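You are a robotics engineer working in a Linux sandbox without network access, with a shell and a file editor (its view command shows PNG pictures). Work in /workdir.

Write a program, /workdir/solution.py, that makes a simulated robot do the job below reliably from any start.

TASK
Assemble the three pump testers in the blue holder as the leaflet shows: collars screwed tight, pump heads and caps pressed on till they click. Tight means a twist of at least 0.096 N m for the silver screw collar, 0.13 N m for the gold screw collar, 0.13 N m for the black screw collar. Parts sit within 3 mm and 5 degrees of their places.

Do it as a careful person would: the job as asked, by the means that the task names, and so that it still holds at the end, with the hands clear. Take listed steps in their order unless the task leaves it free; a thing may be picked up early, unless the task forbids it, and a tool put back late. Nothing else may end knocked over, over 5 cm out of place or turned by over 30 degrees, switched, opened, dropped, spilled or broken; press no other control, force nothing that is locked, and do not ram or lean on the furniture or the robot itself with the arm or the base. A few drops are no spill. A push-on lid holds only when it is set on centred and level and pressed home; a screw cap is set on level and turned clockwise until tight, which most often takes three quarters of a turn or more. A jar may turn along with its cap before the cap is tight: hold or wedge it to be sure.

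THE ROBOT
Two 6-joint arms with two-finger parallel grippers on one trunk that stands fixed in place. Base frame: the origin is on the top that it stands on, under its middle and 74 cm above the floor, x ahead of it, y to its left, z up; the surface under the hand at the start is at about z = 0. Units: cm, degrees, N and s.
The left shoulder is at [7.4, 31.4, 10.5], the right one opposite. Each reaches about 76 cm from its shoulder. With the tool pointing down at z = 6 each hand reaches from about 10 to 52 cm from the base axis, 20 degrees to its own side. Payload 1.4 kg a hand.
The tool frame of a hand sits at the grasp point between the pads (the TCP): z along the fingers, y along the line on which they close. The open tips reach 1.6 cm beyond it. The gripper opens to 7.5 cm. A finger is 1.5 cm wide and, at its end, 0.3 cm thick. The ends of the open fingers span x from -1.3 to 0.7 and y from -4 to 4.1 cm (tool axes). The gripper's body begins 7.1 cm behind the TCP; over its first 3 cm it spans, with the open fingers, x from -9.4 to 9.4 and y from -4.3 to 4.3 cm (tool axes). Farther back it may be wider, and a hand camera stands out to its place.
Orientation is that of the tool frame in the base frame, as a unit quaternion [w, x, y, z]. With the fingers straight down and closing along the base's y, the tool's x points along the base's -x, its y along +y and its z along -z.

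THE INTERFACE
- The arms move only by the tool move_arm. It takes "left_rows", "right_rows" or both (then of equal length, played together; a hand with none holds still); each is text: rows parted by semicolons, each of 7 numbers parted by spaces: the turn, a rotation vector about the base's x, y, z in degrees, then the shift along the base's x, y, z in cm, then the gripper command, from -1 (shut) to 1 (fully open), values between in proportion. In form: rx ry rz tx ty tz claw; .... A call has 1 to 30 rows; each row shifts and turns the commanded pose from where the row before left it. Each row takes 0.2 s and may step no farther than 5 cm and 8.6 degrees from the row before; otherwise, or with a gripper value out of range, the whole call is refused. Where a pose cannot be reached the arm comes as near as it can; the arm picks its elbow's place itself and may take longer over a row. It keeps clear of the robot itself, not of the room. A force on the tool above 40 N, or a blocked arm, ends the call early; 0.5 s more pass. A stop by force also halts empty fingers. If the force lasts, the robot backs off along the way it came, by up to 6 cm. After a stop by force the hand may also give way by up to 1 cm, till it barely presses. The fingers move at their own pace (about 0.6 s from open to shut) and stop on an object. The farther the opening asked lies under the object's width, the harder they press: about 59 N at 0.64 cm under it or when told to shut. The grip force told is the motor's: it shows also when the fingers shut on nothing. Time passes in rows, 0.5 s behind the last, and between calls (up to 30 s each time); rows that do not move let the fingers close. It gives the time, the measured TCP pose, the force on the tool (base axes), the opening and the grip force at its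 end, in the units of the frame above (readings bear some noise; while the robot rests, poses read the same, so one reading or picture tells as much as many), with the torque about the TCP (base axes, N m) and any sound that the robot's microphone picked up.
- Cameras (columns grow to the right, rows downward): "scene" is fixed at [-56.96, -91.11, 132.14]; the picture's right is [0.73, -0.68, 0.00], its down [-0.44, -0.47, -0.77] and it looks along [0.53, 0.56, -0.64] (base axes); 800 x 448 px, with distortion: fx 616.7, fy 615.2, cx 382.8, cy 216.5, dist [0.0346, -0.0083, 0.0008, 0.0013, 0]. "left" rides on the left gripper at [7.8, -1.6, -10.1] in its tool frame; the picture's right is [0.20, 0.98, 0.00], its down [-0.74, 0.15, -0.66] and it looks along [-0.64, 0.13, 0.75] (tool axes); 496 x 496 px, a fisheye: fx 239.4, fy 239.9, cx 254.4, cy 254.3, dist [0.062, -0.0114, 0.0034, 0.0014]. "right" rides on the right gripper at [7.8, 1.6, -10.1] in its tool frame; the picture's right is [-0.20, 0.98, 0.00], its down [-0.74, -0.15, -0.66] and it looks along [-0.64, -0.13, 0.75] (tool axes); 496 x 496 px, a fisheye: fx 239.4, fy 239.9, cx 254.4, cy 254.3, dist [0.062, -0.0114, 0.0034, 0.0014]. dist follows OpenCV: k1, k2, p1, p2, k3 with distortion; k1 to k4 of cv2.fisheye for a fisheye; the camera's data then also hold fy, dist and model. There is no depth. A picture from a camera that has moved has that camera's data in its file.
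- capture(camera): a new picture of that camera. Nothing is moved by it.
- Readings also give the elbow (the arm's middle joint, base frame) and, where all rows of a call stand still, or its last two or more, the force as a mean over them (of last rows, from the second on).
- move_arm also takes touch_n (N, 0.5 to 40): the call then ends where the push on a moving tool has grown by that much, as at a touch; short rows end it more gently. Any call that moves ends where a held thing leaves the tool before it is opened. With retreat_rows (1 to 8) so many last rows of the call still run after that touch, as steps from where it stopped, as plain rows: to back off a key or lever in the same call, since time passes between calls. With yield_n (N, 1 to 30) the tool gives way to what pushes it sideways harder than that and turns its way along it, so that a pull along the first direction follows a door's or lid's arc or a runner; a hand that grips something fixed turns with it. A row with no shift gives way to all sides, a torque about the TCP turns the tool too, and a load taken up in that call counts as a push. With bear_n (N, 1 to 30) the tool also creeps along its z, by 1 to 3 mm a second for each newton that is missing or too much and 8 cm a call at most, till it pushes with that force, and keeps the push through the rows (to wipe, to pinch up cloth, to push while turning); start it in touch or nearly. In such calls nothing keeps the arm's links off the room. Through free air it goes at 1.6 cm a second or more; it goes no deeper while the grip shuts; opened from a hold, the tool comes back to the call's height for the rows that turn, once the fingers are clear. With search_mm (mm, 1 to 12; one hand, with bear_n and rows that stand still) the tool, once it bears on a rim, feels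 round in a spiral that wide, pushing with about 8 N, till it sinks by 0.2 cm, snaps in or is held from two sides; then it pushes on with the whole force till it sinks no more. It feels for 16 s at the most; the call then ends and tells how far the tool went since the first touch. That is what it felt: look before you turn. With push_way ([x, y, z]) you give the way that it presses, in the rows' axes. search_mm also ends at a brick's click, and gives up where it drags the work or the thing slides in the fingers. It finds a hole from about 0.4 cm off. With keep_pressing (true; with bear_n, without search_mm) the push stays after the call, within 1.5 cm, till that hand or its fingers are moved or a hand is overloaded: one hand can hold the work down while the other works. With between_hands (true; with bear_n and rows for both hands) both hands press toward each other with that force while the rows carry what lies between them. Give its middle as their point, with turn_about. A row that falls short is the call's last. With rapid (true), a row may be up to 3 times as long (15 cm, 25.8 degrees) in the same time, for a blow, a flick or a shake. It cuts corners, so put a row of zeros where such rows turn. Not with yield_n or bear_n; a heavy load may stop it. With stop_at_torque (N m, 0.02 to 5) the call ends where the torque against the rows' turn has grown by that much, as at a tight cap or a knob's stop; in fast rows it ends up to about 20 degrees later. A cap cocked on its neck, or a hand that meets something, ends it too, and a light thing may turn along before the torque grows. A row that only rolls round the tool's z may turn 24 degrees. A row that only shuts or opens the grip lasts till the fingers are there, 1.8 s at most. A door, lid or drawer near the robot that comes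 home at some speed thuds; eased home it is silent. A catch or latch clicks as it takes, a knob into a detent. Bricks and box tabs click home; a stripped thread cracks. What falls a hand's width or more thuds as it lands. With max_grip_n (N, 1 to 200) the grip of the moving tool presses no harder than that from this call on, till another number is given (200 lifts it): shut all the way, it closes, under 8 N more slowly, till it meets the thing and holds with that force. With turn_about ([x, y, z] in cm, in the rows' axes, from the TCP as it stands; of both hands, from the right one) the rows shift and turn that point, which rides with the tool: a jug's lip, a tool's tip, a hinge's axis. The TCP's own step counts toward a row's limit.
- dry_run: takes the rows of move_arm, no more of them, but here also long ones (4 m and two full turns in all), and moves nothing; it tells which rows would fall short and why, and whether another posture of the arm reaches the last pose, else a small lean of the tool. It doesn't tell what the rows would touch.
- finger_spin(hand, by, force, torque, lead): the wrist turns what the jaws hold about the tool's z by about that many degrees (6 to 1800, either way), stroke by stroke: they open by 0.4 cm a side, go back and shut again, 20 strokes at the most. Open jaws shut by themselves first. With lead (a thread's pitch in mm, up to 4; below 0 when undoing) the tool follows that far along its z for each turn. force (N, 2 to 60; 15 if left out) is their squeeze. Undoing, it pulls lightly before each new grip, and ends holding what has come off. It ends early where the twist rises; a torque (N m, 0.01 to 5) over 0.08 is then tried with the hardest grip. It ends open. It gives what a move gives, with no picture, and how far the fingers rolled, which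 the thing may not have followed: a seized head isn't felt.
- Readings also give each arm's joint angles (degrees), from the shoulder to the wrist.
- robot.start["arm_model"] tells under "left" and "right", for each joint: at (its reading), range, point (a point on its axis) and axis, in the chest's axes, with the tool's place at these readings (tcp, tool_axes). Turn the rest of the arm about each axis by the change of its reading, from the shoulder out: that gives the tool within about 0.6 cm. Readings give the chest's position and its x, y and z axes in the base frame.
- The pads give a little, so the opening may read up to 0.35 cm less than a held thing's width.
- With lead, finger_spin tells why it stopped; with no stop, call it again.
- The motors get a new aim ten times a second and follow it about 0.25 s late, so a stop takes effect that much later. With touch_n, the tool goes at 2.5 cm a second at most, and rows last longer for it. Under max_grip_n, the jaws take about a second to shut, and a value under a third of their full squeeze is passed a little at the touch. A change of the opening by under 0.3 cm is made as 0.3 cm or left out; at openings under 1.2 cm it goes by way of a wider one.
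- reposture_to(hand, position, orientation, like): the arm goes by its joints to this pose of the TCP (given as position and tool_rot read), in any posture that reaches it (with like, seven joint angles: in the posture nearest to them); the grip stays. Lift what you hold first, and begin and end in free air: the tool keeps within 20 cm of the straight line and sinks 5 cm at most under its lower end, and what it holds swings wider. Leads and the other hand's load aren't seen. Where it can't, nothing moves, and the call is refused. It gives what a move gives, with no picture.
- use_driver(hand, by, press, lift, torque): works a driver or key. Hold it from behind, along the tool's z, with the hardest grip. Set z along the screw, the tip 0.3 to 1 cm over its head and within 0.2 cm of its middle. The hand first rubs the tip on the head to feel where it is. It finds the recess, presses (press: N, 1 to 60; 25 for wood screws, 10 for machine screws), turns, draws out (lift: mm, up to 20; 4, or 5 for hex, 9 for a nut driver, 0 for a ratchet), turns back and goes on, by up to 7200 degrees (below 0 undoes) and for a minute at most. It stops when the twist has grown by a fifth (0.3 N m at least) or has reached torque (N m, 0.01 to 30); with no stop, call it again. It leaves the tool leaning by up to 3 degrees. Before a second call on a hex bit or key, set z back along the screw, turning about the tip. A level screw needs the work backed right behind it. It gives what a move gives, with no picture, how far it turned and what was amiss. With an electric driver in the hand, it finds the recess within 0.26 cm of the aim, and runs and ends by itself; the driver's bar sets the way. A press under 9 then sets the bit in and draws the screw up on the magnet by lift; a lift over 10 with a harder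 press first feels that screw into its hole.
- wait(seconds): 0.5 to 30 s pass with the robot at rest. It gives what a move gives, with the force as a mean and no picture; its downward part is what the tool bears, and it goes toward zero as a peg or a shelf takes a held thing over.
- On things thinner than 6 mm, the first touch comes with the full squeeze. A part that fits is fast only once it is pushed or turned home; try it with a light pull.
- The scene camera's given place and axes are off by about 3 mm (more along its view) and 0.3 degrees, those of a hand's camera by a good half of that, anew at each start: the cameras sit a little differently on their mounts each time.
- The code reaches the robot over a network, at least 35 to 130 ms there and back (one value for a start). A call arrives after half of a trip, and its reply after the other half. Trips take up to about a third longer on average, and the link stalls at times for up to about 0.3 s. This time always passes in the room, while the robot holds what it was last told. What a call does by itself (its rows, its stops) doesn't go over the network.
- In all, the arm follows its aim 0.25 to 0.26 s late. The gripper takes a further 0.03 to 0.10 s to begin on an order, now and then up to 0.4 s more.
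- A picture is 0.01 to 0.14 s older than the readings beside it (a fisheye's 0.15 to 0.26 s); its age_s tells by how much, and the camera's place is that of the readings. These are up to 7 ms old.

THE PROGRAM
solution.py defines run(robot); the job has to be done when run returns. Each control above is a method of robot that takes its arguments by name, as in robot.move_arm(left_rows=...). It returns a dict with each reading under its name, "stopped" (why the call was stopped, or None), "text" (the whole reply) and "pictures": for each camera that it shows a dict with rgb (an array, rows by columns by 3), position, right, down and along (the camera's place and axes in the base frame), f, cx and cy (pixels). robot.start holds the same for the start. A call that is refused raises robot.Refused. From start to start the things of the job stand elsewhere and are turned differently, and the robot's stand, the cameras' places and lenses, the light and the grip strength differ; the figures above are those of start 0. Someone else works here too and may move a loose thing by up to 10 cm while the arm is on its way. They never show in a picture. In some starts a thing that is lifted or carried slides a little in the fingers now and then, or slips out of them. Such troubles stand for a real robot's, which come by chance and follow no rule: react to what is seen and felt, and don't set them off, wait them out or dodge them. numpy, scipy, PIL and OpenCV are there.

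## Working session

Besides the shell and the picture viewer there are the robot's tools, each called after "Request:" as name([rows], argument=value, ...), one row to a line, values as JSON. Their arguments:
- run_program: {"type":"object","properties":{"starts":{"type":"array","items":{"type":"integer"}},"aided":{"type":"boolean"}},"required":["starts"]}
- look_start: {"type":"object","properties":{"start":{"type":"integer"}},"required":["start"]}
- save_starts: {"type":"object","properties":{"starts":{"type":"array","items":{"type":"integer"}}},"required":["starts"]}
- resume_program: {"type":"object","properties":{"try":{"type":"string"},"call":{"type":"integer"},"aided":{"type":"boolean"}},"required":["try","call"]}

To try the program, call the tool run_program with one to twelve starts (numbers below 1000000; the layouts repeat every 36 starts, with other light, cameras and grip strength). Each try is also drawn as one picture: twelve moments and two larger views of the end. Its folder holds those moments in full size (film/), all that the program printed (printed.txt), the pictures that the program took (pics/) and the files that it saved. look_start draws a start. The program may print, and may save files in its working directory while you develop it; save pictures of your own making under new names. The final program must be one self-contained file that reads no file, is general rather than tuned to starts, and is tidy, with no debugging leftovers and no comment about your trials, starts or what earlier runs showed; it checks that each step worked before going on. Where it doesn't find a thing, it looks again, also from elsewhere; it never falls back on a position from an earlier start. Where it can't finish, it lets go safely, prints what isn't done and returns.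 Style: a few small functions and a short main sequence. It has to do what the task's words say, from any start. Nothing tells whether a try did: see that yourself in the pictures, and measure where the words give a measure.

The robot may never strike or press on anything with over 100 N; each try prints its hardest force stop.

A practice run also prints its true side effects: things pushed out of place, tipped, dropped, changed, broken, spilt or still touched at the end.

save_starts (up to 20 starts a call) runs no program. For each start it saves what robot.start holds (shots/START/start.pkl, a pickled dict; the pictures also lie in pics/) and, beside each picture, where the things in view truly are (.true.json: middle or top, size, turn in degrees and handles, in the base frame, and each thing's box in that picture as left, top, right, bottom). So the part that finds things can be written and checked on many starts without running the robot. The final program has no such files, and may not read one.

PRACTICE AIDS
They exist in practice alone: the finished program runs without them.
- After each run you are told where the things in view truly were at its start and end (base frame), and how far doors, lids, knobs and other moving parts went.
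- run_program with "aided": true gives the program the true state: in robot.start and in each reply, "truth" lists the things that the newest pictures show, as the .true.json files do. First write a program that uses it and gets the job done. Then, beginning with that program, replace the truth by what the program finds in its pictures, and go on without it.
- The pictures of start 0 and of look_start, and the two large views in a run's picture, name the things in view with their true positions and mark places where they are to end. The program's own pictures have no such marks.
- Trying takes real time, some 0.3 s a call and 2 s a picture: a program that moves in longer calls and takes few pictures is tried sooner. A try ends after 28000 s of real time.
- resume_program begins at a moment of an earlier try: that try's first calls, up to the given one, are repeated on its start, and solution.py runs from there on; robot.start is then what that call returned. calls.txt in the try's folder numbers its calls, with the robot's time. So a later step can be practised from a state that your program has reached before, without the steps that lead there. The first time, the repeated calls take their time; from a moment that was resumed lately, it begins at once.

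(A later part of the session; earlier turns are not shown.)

```bash
cd /workdir && wc -l src/*.py && cat src/a_base.py
```

```text
  320 src/a_base.py
  279 src/b_arm.py
  331 src/c_cell.py
  176 src/d_parts.py
  218 src/e_sight.py
  141 src/f_plan.py
  287 src/g_skills.py
  113 src/h_main.py
 1865 total
"""Assemble the three pump testers in the blue holder, step by step as the leaflet shows.

Both arms first calibrate themselves by looking at the holder. The loose parts are found with
the hand cameras, looked at again just before each grasp, and checked after each step.
Units: cm, radians, N. Joint angles follow the right arm's sign convention for both arms.
"""
from dataclasses import dataclass, field
from itertools import combinations, islice, product

import cv2
import numpy as np
from scipy.ndimage import maximum_filter
from scipy.optimize import linear_sum_assignment
from scipy.sparse.csgraph import dijkstra
from scipy.spatial.transform import Rotation

DEG = np.pi / 180
UP = np.array([0.0, 0.0, 1.0])
RANDOM = np.random.default_rng(0)


class Trouble(Exception):
    """A step did not work out."""


class Hopeless(Exception):
    """There is no use in trying again."""


# ---------------------------------------------------------------- geometry

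def turn(axis, angle):
    """Rotation matrices about the coordinate axis 0, 1 or 2."""
    angle = np.asarray(angle, float)
    i, j = (axis + 1) % 3, (axis + 2) % 3
    R = np.zeros(angle.shape + (3, 3))
    R[..., axis, axis] = 1
    R[..., i, i] = R[..., j, j] = np.cos(angle)
    R[..., j, i], R[..., i, j] = np.sin(angle), -np.sin(angle)
    return R


def exp(vector):
    return Rotation.from_rotvec(vector).as_matrix()


def log(R):
    return Rotation.from_matrix(R).as_rotvec()


def norm(v):
    return np.linalg.norm(v, axis=-1)


def unit(v):
    return v / np.maximum(norm(v), 1e-12)[..., None]


def vec(*values):
    return np.array(values, float)


def sideways(shift):
    """A shift as a motion (shift, turn)."""
    return np.r_[shift, 0, 0, 0]


def grid(*axes):
    return np.array(list(product(*axes)), float)


def solve(residual, x, sigma, centre=None, robust=None, rounds=4):
    """Gauss-Newton with a Gaussian prior and Cauchy weights; gives x and its information."""
    centre = x if centre is None else centre
    for _ in range(rounds):
        r = residual(x)
        J = np.array([(residual(x + step) - r) * 1e3 for step in np.diag(sigma) * 1e-3]).T
        weight = 1 / (1 + (r / robust) ** 2) if robust else np.ones(len(r))
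        H = (J.T * weight) @ J + np.eye(len(x))
        x = x - sigma * np.linalg.solve(H, J.T @ (weight * r) + (x - centre) / sigma)
    return x, H / np.outer(sigma, sigma)


# ---------------------------------------------------------------- kinematics

SIDE = {"left": 1, "right": -1}
DOWN = np.diag([-1.0, 1.0, -1.0])
LOWEST = vec(-140, -80, 12, -85, 22, -118) * DEG
HIGHEST = vec(140, 110, 168, 88, 158, 118) * DEG
UPPER_ARM, FOREARM, WRIST, TOOL = 26.4, vec(24.5, 0, 6), 7.4, vec(4.4, 0, 16.626)


def links(shoulder, q):
    """Origins and axes of the six links; the last are those of the tool."""
    q1, q2, q3, q4, q5, q6 = np.moveaxis(q, -1, 0)
    R1 = turn(2, q1)
    R2, R3, R4 = (R1 @ turn(1, a) for a in (q2, q2 + q3 - np.pi / 2, q2 + q3 + q4 - np.pi))
    R5 = R4 @ turn(0, np.pi / 2 - q5)
    R6 = R5 @ DOWN @ turn(2, q6)
    steps = [np.broadcast_to(shoulder, R1.shape[:-1]), R1 @ vec(2, 0, 0),
             R2 @ UP * UPPER_ARM, R3 @ FOREARM, -R4 @ UP * WRIST, R6 @ TOOL]
    return np.cumsum(steps, axis=0), [R1, R2, R3, R4, R5, R6]


def forward(shoulder, q):
    P, R = links(shoulder, q)
    return P[5], R[5]


def inverse(shoulder, p, R):
    """Joint angles for tool poses; NaN where the arm is too short."""
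    w = p - R @ TOOL - shoulder
    q1 = np.arctan2(w[..., 1], w[..., 0])
    local = turn(2, -q1) @ R
    pitch = np.arctan2(-local[..., 0, 2], -local[..., 2, 2])
    q5 = np.arccos(np.clip(local[..., 1, 2], -1, 1))
    rest = DOWN @ turn(0, q5 - np.pi / 2) @ turn(1, -pitch) @ local
    out = np.hypot(w[..., 0], w[..., 1]) - 2 + WRIST * np.sin(pitch)
    up = w[..., 2] + WRIST * np.cos(pitch)
    a, b = UPPER_ARM, norm(FOREARM)
    with np.errstate(invalid="ignore"):
        bend = np.arccos((out ** 2 + up ** 2 - a * a - b * b) / (2 * a * b))
    q2 = np.arctan2(out, up) - np.arctan2(b * np.sin(bend), a + b * np.cos(bend))
    q3 = bend + np.arctan2(FOREARM[2], FOREARM[0])
    q6 = np.arctan2(rest[..., 1, 0], rest[..., 0, 0])
    return np.stack([q1, q2, q3, pitch + np.pi - q2 - q3, q5, q6], -1)


def jacobian(q, point=np.zeros(3)):
    """How a point of the tool shifts, and how the tool turns, with each joint."""
    P, R = links(np.zeros(3), q)
    axes = np.array([UP, R[1][:, 1], R[1][:, 1], R[1][:, 1], -R[3][:, 0], R[5][:, 2]])
    return np.vstack([np.cross(axes, P[5] + R[5] @ point - P[[0, 1, 2, 3, 4, 4]]).T, axes.T])


def gravity(q):
    """Rough torques of the arm's weight on its four middle joints (N m)."""
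    P, R = links(np.zeros(3), q)
    masses = [(1.5, (P[1] + P[2]) / 2), (1.0, (P[2] + P[3]) / 2), (0.8, P[4] + R[3] @ vec(3, 0, 1)),
              (0.55, P[4] + R[5] @ vec(0.5, 0, 7))]
    axes = [R[0][..., 1]] * 3 + [-R[3][..., 0]]
    moments = [sum(0.098 * m * (at - P[j + 1]) for m, at in masses[j:]) for j in range(4)]
    return np.stack([(np.cross(UP, moment) * axis).sum(-1) for moment, axis in zip(moments, axes)], -1)


def attitude(yaw, tilt):
    """Tool axes with the fingers closing level, tilted from straight down toward `yaw`."""
    return turn(2, yaw) @ turn(1, -np.asarray(tilt)) @ DOWN


# ---------------------------------------------------------------- collision model

FINGER = np.array([(x, y, z, r) for z, y, r, xs in (
    (1.35, 0.15, 0.27, (-0.35, 0.4)), (0.5, 0.25, 0.45, (-0.9, 0.3)), (-0.6, 0.3, 0.5, (-1.7, -0.7, 0.3)),
    (-2, 0.6, 0.8, (-2.5, -1.3, 0)), (-3.7, 0.9, 1.15, (-3.6, -1.9, -0.2)),
    (-5.7, 1.2, 1.6, (-5.4, -3, -0.5)), (-6.9, 1.2, 1.4, (-8,))) for x in xs])
PALM = np.array([(x, y, -8.4, 2.2) for x in (-7.4, -4.4, -1.2) for y in (-2.6, 0, 2.6)]
                + [(-4.4, 0, z, 3.2) for z in (-12, -15.5)])
BOOM = np.array([(1.5, -0.7, -12.6, 1.2), (5, -1.2, -12.5, 1.2), (8.4, -1.6, -10.8, 1.7), (10.3, -1.6, -12.3, 2.1)])
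LIMBS = {1: [(0, 0, z, 4.6) for z in (9, 15, 21, 26.4)], 2: [(x, 0, 6, 4.2) for x in (4, 10, 16, 21)],
         3: [(0, 0, 0, 4.5), (3.5, 0, -2.5, 3.5), (4.5, 0, -7.4, 3.5), (7.3, 0, -7.4, 3.6)]}


def hand_balls(side, opening):
    finger = FINGER + vec(0, opening / 2, 0, 0)
    return np.vstack([BOOM * vec(1, side, 1, 1), finger, finger * vec(1, -1, 1, 1), PALM])


def arm_balls(shoulder, q, hand):
    """Centres (n, balls, 3) and radii of the balls that cover the limbs and then the hand."""
    P, R = links(shoulder, q)
    sets = [(k, np.array(balls)) for k, balls in LIMBS.items()] + [(5, hand)]
    centres = [P[k][:, None] + balls[:, :3] @ R[k].transpose(0, 2, 1) for k, balls in sets]
    return np.concatenate(centres, 1), np.concatenate([balls[:, 3] for _, balls in sets])


@dataclass
class Solid:
    """A box whose upright edges are rounded by `radius`; with no width it is a cylinder."""
    centre: np.ndarray
    half: np.ndarray
    radius: float = 0.0
    R: np.ndarray = field(default_factory=lambda: np.eye(3))

    def distance(self, points):
        d = np.abs((points - self.centre) @ self.R) - self.half
        flat = np.hypot(np.maximum(d[..., 0], 0), np.maximum(d[..., 1], 0)) - self.radius
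        return np.hypot(np.maximum(flat, 0), np.maximum(d[..., 2], 0))

    def moved(self, p, R):
        return Solid(p + R @ self.centre, self.half, self.radius, R @ self.R)


def box(low, high):
    return Solid(np.add(low, high) / 2, np.subtract(high, low) / 2)


def post(x, y, radius, top, foot=0.0):
    return Solid(vec(x, y, (foot + top) / 2), vec(0, 0, (top - foot) / 2), radius)


def clearance(shoulder, q, hand, solids):
    """How far the arm stays from the solids, the table and itself, at each posture."""
    centres, radii = arm_balls(shoulder, q, hand)
    limbs = sum(map(len, LIMBS.values()))
    free = ((centres[..., 2] - radii) * np.where(radii < 0.5, 5, 1.4)).min(1)
    column = post(*shoulder[:2], 5, 14)
    free = np.minimum(free, (column.distance(centres[:, limbs:]) - radii[limbs:]).min(1))
    between = norm(centres[:, limbs + 2:, None][:, ::2] - centres[:, None, :8])
    free = np.minimum(free, 1 + 2 * (between - radii[limbs + 2::2, None] - radii[:8]).min((1, 2)))
    low, high = centres.min((0, 1)) - 8, centres.max((0, 1)) + 8
    for solid in solids:
        if norm(solid.centre - np.clip(solid.centre, low, high)) < norm(solid.half) + solid.radius:
            free = np.minimum(free, (solid.distance(centres) - radii).min(1))
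    return free


# What the controller keeps a hand out of: an arm's foot, its shoulder and its upper arm, each in its own frame.
KEEP_OUT = (Solid(vec(-0.3, 0, -10.5), vec(0.7, 8.4, 5.4), 3.1), Solid(vec(1, 0, -0.3), vec(1.8, 0.6, 3), 3.6),
            Solid(vec(-2.3, 0, 11.6), vec(0, 2.7, 17), 4.3))
PARKED = vec(55, -42, 120, 55, 90, 0) * DEG


def parked(side):
    return PARKED * vec(side, 1, 1, 1, 1, 1)


def allowed_room(side, motors, hand):
    """How far a hand stays from where the controller stops it, at its own arm or at the other, parked one."""
    p, R = forward(np.zeros(3), motors)
    centres, room = p[:, None] + hand[:, :3] @ R.transpose(0, 2, 1), []
    for points, posture in (centres, motors), (centres + vec(0, 60 * side, 0), parked(-side)[None]):
        P, R = links(np.zeros(3), posture)
        local = points, points @ R[0], (points - P[1][:, None]) @ R[1]
        room += [(solid.distance(x) - hand[:, 3]).min(1) for solid, x in zip(KEEP_OUT, local)]
    return np.min(room, 0)


ROBOT_SOLIDS = [post(0, 0, 5.3, 11), Solid(vec(-7.5, 0, 33), vec(0, 0, 25), 4, turn(1, -0.32)),
                box((2.4, 20, 0), (9.6, 40, 0.5)), box((2.4, -40, 0), (9.6, -20, 0.5))]


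# ---------------------------------------------------------------- cameras

class View:
    """A hand camera's picture with its fisheye lens and the pose (R, t) from which it was taken."""

    def __init__(self, picture):
        self.rgb = np.asarray(picture["rgb"], np.float32)
        self.R = np.array([picture[key] for key in ("right", "down", "along")]).T
        self.t = np.array(picture["position"], float)
        self.focal, self.middle = vec(picture["f"], picture["fy"]), vec(picture["cx"], picture["cy"])
        self.bend, self.field, self.wood = [*picture["dist"][3::-1], 1], None, None

    def lens(self, X):
        """Pixels of points in the camera's own frame."""
        r = np.hypot(X[..., 0], X[..., 1]) + 1e-9
        angle = np.arctan2(r, X[..., 2])
        return X[..., :2] * (angle * np.polyval(self.bend, angle * angle) / r)[..., None] * self.focal + self.middle

    def project(self, points):
        return self.lens((points - self.t) @ self.R)

    def rays(self, pixels):
        """Directions of pixels in the camera's own frame."""
        flat = (pixels - self.middle) / self.focal
        angle = bent = norm(flat)
        for _ in range(10):
            angle = bent / np.polyval(self.bend, angle * angle)
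        return np.concatenate([unit(flat) * np.sin(angle)[..., None], np.cos(angle)[..., None]], -1)


def sample(image, pixels):
    """Values of an image at pixels of any shape; zero outside."""
    flat = pixels.reshape(-1, 2).astype(np.float32)
    padded = np.resize(flat, (len(flat) // 1024 + 1, 1024, 2))
    values = cv2.remap(image, padded, None, cv2.INTER_LINEAR)
    return values.reshape(-1, *image.shape[2:])[:len(flat)].reshape(*pixels.shape[:-1], *image.shape[2:])


def blueness(rgb):
    return (rgb[..., 2] - rgb[..., 0]) / (rgb[..., 2] + rgb[..., 0] + 12)


def outline(corners, counts, inward=1):
    """Edge marks round a flat polygon: rows of (point, direction along, direction to the inside)."""
    corners = np.array(corners, float)
    normal = unit(np.cross(corners[1] - corners[0], corners[2] - corners[1]))
    marks = []
    for a, b, n in zip(corners, np.roll(corners, -1, 0), counts):
        along = unit(b - a)
        marks += [(a + (b - a) * (i + 1) / (n + 1), along, inward * np.cross(normal, along)) for i in range(n)]
    return np.array(marks)


def rectangle(x0, x1, y0, y1, z):
    return [(x0, y0, z), (x1, y0, z), (x1, y1, z), (x0, y1, z)]


def edge_normals(view, marks):
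    """Pixels of edge marks (in the camera's frame) and the image normals that point inside."""
    at = view.lens(marks[:, 0])
    along, inside = (view.lens(marks[:, 0] + 0.01 * marks[:, i]) - at for i in (1, 2))
    normal = unit(along[:, ::-1] * vec(-1, 1))
    return at, normal * np.where((normal * inside).sum(1) < 0, -1, 1)[:, None]


def profiles(image, at, normal, reach):
    """Image values along the normals, in quarter pixels from -reach - 2 to reach + 2."""
    steps = np.arange(-reach - 2, reach + 2.01, 0.25)
    line = at[:, None] + steps[:, None] * normal[:, None]
    return np.mean([sample(image, line + k * (normal[:, ::-1] * vec(-1, 1))[:, None]) for k in (-0.8, 0, 0.8)], 0)


def steepest(strength, reach):
    """Place (pixels along the normal) and height of the peak of each row of edge strengths."""
    k = np.clip(strength.argmax(1), 1, strength.shape[1] - 2)
    a, b, c = (strength[np.arange(len(k)), k + i] for i in (-1, 0, 1))
    offset = (k + np.clip(0.5 * (a - c) / (a - 2 * b + c - 1e-6), -1, 1)) / 4 - reach
    return offset, np.where(np.abs(offset) < reach - 0.3, b, 0)
```

```bash
cd /workdir && cat src/b_arm.py
```

```text
# ---------------------------------------------------------------- one arm

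# A calibration holds the joints' zero and scale errors, their sag per N m, the turn and the
# shift of the camera on its mount, and the shift of the shoulder.
CALIBRATION_MEAN = np.r_[np.zeros(12), vec(0.05, 0.2, 0.2, 0.6) * DEG, np.zeros(9)]
CALIBRATION_SIGMA = np.r_[[2.5 * DEG] * 6, 0.002, 0.008, [0.004] * 3, 0.002, vec(0.05, 0.15, 0.3, 0.4) * DEG,
                          [0.2 * DEG] * 3, [0.16] * 3, 0.8, 0.4, 0.5]
FULL_OPENING = 7.5
GRIP = vec(0, 0, 0.9)  # the point between the fingertips that holds a part
STIFFNESS = vec(80, 80, 80, 10, 10, 10)  # N m per radian
LEVERS = vec(36, 34, 30, 20, 20, 13)  # about how many cm the hand moves per radian
SIGNS = grid([1], *[(1, -1)] * 5)
FADE = (2.4, 2.05, 1.7, 1.4, 1.15, 0.9, 0.7, 0)  # how a tremor dies away, in units of the friction


def friction(q):
    """How far friction can keep each joint from its aim."""
    return (vec(0.28, 0.3, 0.3, 0.65, 0.54, 0.43) + 0.065 * np.r_[0, np.abs(gravity(q)[:2]), 0, 0, 0]) * DEG


class Arm:
    """Moves one arm through true tool poses, which its calibration links to the motors' angles."""

    def __init__(self, robot, name):
        self.robot, self.name, self.side = robot, name, SIDE[name]
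        self.nominal, self.calibration = vec(6, 30 * self.side, 10.5), CALIBRATION_MEAN.copy()
        self.opening, self.part, self.held, self.held_width = FULL_OPENING, None, None, 0.0
        self.bias, self.doubt = np.zeros(6), 1.0
        self.read(robot.start)
        self.aim = self.motors.copy()
        p, R = forward(self.nominal, self.motors)
        lens = View(robot.start["pictures"][name])
        self.mount = R.T @ (lens.t - p), R.T @ lens.R

    def read(self, reply):
        """Takes a reply's readings; the tool's pose refines the coarsely rounded joint angles."""
        self.reply, self.width = reply, reply[self.name + "_width"]
        self.force = np.array(reply[self.name + "_contact_force"])
        self.moment = np.array(reply[self.name + "_moment"])
        q = np.delete(reply[self.name + "_joint angles"], 2) * DEG
        if self.side > 0:
            q = q * vec(-1, 1, 1, 1, -1, -1) + vec(0, 0, 0, 0, np.pi, 0)
        J = jacobian(q)[:3]
        miss = reply[self.name + "_position"] - forward(self.nominal, q)[0]
        self.motors = q + J.T @ np.linalg.solve(J @ J.T + 400 * np.eye(3), miss)

    @property
    def shoulder(self):
        return self.nominal + self.calibration[22:]

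    @staticmethod
    def error(q, calibration):
        sag = gravity(q) * calibration[12:16]
        return calibration[:6] + (q - (LOWEST + HIGHEST) / 2) * calibration[6:12] + sag @ np.eye(6)[1:5]

    @property
    def is_parked(self):
        return np.abs(self.joints() - parked(self.side)).max() < 8 * DEG

    def joints(self):
        return self.motors + self.error(self.motors, self.calibration)

    def pose(self):
        return forward(self.shoulder, self.joints())

    def to_motors(self, q):
        return q - self.error(q - self.error(q, self.calibration), self.calibration)

    def camera_mount(self, calibration=None):
        calibration = self.calibration if calibration is None else calibration
        return self.mount[0] + calibration[19:22], self.mount[1] @ exp(calibration[16:19])

    def camera(self, motors, calibration):
        p, R = forward(self.nominal + calibration[22:], motors + self.error(motors, calibration))
        t, M = self.camera_mount(calibration)
        return R @ M, p + R @ t

    def look(self):
        self.read(self.robot.wait(seconds=0.5))
        view = View(self.robot.capture(camera=self.name)["pictures"][self.name])
        view.arm, view.motors, view.width, view.edges = self, self.motors, self.width, []
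        view.R, view.t = self.camera(self.motors, self.calibration)
        return view

    def hold(self, part):
        """Notes how a part sits in the fingers now; `held` is a copy of it in the tool's frame."""
        p, R = self.pose()
        self.part, self.held, self.held_width = part, part.placed(-p @ R, R.T), self.width

    def bringing(self, goal, height=0.0):
        """The tool's pose that brings the held part to a height above a goal."""
        R = goal.R @ self.held.R.T
        return goal.p - R @ self.held.p + height * UP, R

    @property
    def tip(self):
        return self.held.p if self.part else GRIP

    def hand(self):
        return np.vstack([hand_balls(self.side, max(self.opening, self.width))] + ([self.held.balls()] if self.part else []))

    def clearance(self, q, hand, solids):
        return np.minimum(clearance(self.shoulder, q, hand, solids), 1.3 * allowed_room(self.side, self.to_motors(q), hand) - 0.1)

    def room(self, p, R, hand, solids):
        """Clearance at tool poses; negative where they are out of reach."""
        q = inverse(self.shoulder, p, R)
        slack = self.slack(q)
        free = np.full(len(q), -1.0)
        if (slack > 0).any():
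            free[slack > 0] = self.clearance(q[slack > 0], hand, solids)
        return free

    def slack(self, q):
        """How far postures stay from the joints' ends and from the stretched elbow (radians)."""
        motors = self.to_motors(q)
        slack = np.minimum(motors - LOWEST, HIGHEST - motors).min(-1)
        return np.nan_to_num(np.minimum(slack, motors[..., 2] - 32 * DEG), nan=-1) - 1.5 * DEG

    def send(self, aims, **options):
        """Plays motor aims as rows; tells whether the arm was stopped."""
        p, R = forward(self.nominal, np.vstack([self.aim, aims]))
        steps = np.c_[log(R[1:] @ R[:-1].transpose(0, 2, 1)) / DEG, np.diff(p, axis=0)]
        claw = np.clip(2 * self.opening / FULL_OPENING - 1, -1, 1)
        rows = [" ".join(f"{v:.4f}" for v in (*step, claw)) for step in steps]
        for i in range(0, len(rows), 30):
            try:
                self.read(self.robot.move_arm(**{self.name + "_rows": ";".join(rows[i:i + 30])}, **options))
            except self.robot.Refused as refusal:
                self.aim = np.array(aims[i - 1] if i else self.aim)
                raise Trouble(f"a move was refused: {refusal}") from refusal
            if stopped := bool(self.reply["stopped"] or "out of reach" in self.reply["text"]):
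                break
        self.aim = np.array(self.motors if stopped else aims[-1])
        if part := self.part:
            part.go(self.held.placed(*self.pose()))
            if self.width < self.held_width - 0.4:
                self.part = None
                raise part.lost("slipped out of the fingers", fell=True)
        return stopped

    def play(self, aims, pace=3.5, rest=1):
        """Runs through motor aims in rows no longer than `pace` cm, then rests."""
        path = np.vstack([self.aim, aims])
        p, R = forward(self.shoulder, path)
        turns = norm(log(R[1:] @ R[:-1].transpose(0, 2, 1))) / DEG
        effort = np.maximum(norm(np.diff(p, axis=0)) / pace, turns / min(7.5, 3 * pace))
        along = np.r_[0, np.cumsum(effort + 1e-9)]
        marks = np.linspace(0, along[-1], int(np.ceil(along[-1])) + 1)[1:]
        rows = np.array([np.interp(marks, along, joint) for joint in path.T]).T
        return self.send(np.vstack([rows] + [path[-1]] * rest))

    def swing(self, q):
        """Goes to motor angles by a straight line in the joints."""
        return self.play(np.linspace(self.aim, q, 40)[1:])

    def bearing(self, q, force):
        """How far the aims have to lie off for the tip to press down."""
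        return -force / 100 * jacobian(q, self.tip)[2] / STIFFNESS

    def aims_to(self, p, R, pace, force):
        """Motor aims along a straight line to a true pose, where the tip presses down with a force."""
        q = self.to_motors(inverse(self.shoulder, p, R))
        if np.isfinite(q).all():
            (p0, p1), (R0, R1) = forward(self.nominal, np.array([self.aim, q + self.bias + self.bearing(q, force)]))
            rows = int(max(norm(p1 - p0) / pace, norm(log(R1 @ R0.T)) / (2 * DEG))) + 1
            s = np.linspace(0, 1, rows + 1)[1:, None]
            q = inverse(self.nominal, p0 + s * (p1 - p0), exp(s * log(R1 @ R0.T)) @ R0)
        if np.isnan(q).any():
            raise Trouble("a straight move leaves the arm's reach")
        return np.clip(q, LOWEST, HIGHEST)

    def tremble(self, aims, fade):
        """Plays aims with a tremor on them, which frees the joints from their friction."""
        J, tremors = jacobian(aims[-1], self.tip), SIGNS * friction(aims[-1])
        tremor = tremors[np.argmin(norm(tremors @ J.T * vec(1, 1, 1, 6, 6, 6)))]
        tremor *= min(1, 1.3 * DEG / norm(J[3:] @ tremor))
        swing = np.r_[[2.0] * len(aims), fade]
        swing[1::2] *= -1
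        aims = np.vstack([aims] + [aims[-1]] * len(fade))
        return self.send(np.clip(aims + swing[:, None] * tremor, LOWEST, HIGHEST))

    def line(self, p, R, pace=0.9, force=0.0, fade=FADE):
        return self.tremble(self.aims_to(p, R, pace, force), fade)

    def push(self, p, R, force):
        return self.send(self.aims_to(p, R, 0.9, force))

    def orbit(self, axis, p, R, start, end, force=0.0):
        """Takes the tool, from a pose turned by `start`, round an upright axis through a point."""
        T = turn(2, np.linspace(start, end, int(abs(end - start) / (3 * DEG)) + 3))
        q = self.to_motors(inverse(self.shoulder, axis + T @ (p - axis), T @ R))
        lead = np.tanh(np.gradient(q, axis=0) / abs(end - start) * len(q) * 60) * friction(q[-1])
        aims = q + self.bias + lead + [self.bearing(posture, force) for posture in q]
        return self.play(np.clip(aims, LOWEST, HIGHEST), 2.5, 0)

    def shift(self, offset):
        p, R = self.pose()
        self.line(p + offset, R, fade=[0])

    def miss(self, p, R):
        """The shift of the tip and the turn that are lacking to a pose of the tool."""
        p0, R0 = self.pose()
        return np.r_[p + R @ self.tip - p0 - R0 @ self.tip, log(R @ R0.T)]

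    def settle(self, p, R, within=0.07, tries=4):
        """In free air, brings the tip onto its place, and learns by how much the joints rest off their aims."""
        for _ in range(tries):
            if self.line(p, R):
                break
            miss = self.miss(p, R)
            lack = np.clip(np.linalg.solve(jacobian(self.joints(), self.tip), miss), -DEG, DEG)
            self.bias = np.clip(self.bias + self.doubt * lack, -2.5 * DEG, 2.5 * DEG)
            self.doubt = 0.5
            if norm(miss * vec(1, 1, 0.4, 4, 4, 4)) < within:
                break

    def grip(self, opening, force=None):
        """Sets the opening; shutting is done with a limit on the force."""
        self.opening, self.part = opening, None if opening else self.part
        self.send([self.aim] * (4 if force else 2), **({"max_grip_n": force} if force else {}))

    def waypoints(self, ends):
        """Postures above two postures and, at random, above the way between them."""
        share = np.r_[[0, 1] * 3, RANDOM.uniform(0, 1, 400)][:, None]
        p, R = forward(self.shoulder, ends[0] + share * (ends[1] - ends[0]))
        p[:6, 2] += (3, 3, 6, 6, 10, 10)
        p[6:] += np.c_[RANDOM.normal(0, 7, (400, 2)), RANDOM.uniform(0, 1, 400) * np.maximum(32 - p[6:, 2], 3)]
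        R[6:] = turn(2, RANDOM.normal(0, 0.4, 400)) @ R[6:]
        q = inverse(self.shoulder, p, R)
        q = q[np.isfinite(q).all(1)]
        return np.clip(q, LOWEST + 8 * DEG, HIGHEST - 8 * DEG)

    def route(self, goal, solids, margin):
        """True postures along a free way to a posture, from a lazily checked road map; or None."""
        ends, hand = np.array([self.joints(), goal]), self.hand()
        at_ends = self.clearance(ends, hand, solids)

        def free(q):
            need = [np.maximum(room - 0.3 + 0.25 * norm((q - end) * LEVERS), min(room - 0.05, 0)) for end, room in zip(ends, at_ends)]
            return (upright(q) > lowest) & (self.clearance(q, hand, solids) >= np.minimum(np.minimum(*need), margin))

        def upright(q):
            full = self.part and self.part.kind == "bottle"
            return forward(self.shoulder, q)[1][:, 2] @ self.held.R[:, 2] if full else np.ones(len(q))

        lowest = upright(ends).min() - 0.1
        nodes = self.waypoints(ends)
        nodes = np.vstack([ends, nodes[free(nodes)][:80]])
        length, legs = norm((nodes[:, None] - nodes) * LEVERS), {}
        for _ in range(300):
            before = dijkstra(length + 4 * (length > 0), indices=1, return_predecessors=True)[1]
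            if before[0] < 0:
                return None
            way = [0]
            while way[-1] != 1:
                way.append(before[way[-1]])
            for i, j in zip(way, way[1:]):
                if (i, j) not in legs:
                    steps = np.linspace(nodes[i], nodes[j], int(length[i, j] / 1.2) + 3)[1:]
                    if not free(steps[:-1]).all():
                        length[i, j] = length[j, i] = 0
                        break
                    legs[i, j] = steps
            else:
                return np.vstack([legs[leg] for leg in zip(way, way[1:])])
        return None

    def travel(self, p, R, solids):
        for margin in (2.2, 1.3, 0.7):
            path = self.route(inverse(self.shoulder, p, R), solids, margin)
            if path is not None:
                self.doubt = 1.0
                if self.play(np.clip(self.to_motors(path) + self.bias, LOWEST, HIGHEST), 3.5 if margin > 2 else 2):
                    raise Trouble(f"the {self.name} arm was stopped on its way: {self.reply['stopped']}")
                return
        raise Trouble(f"no free way for the {self.name} arm")
```

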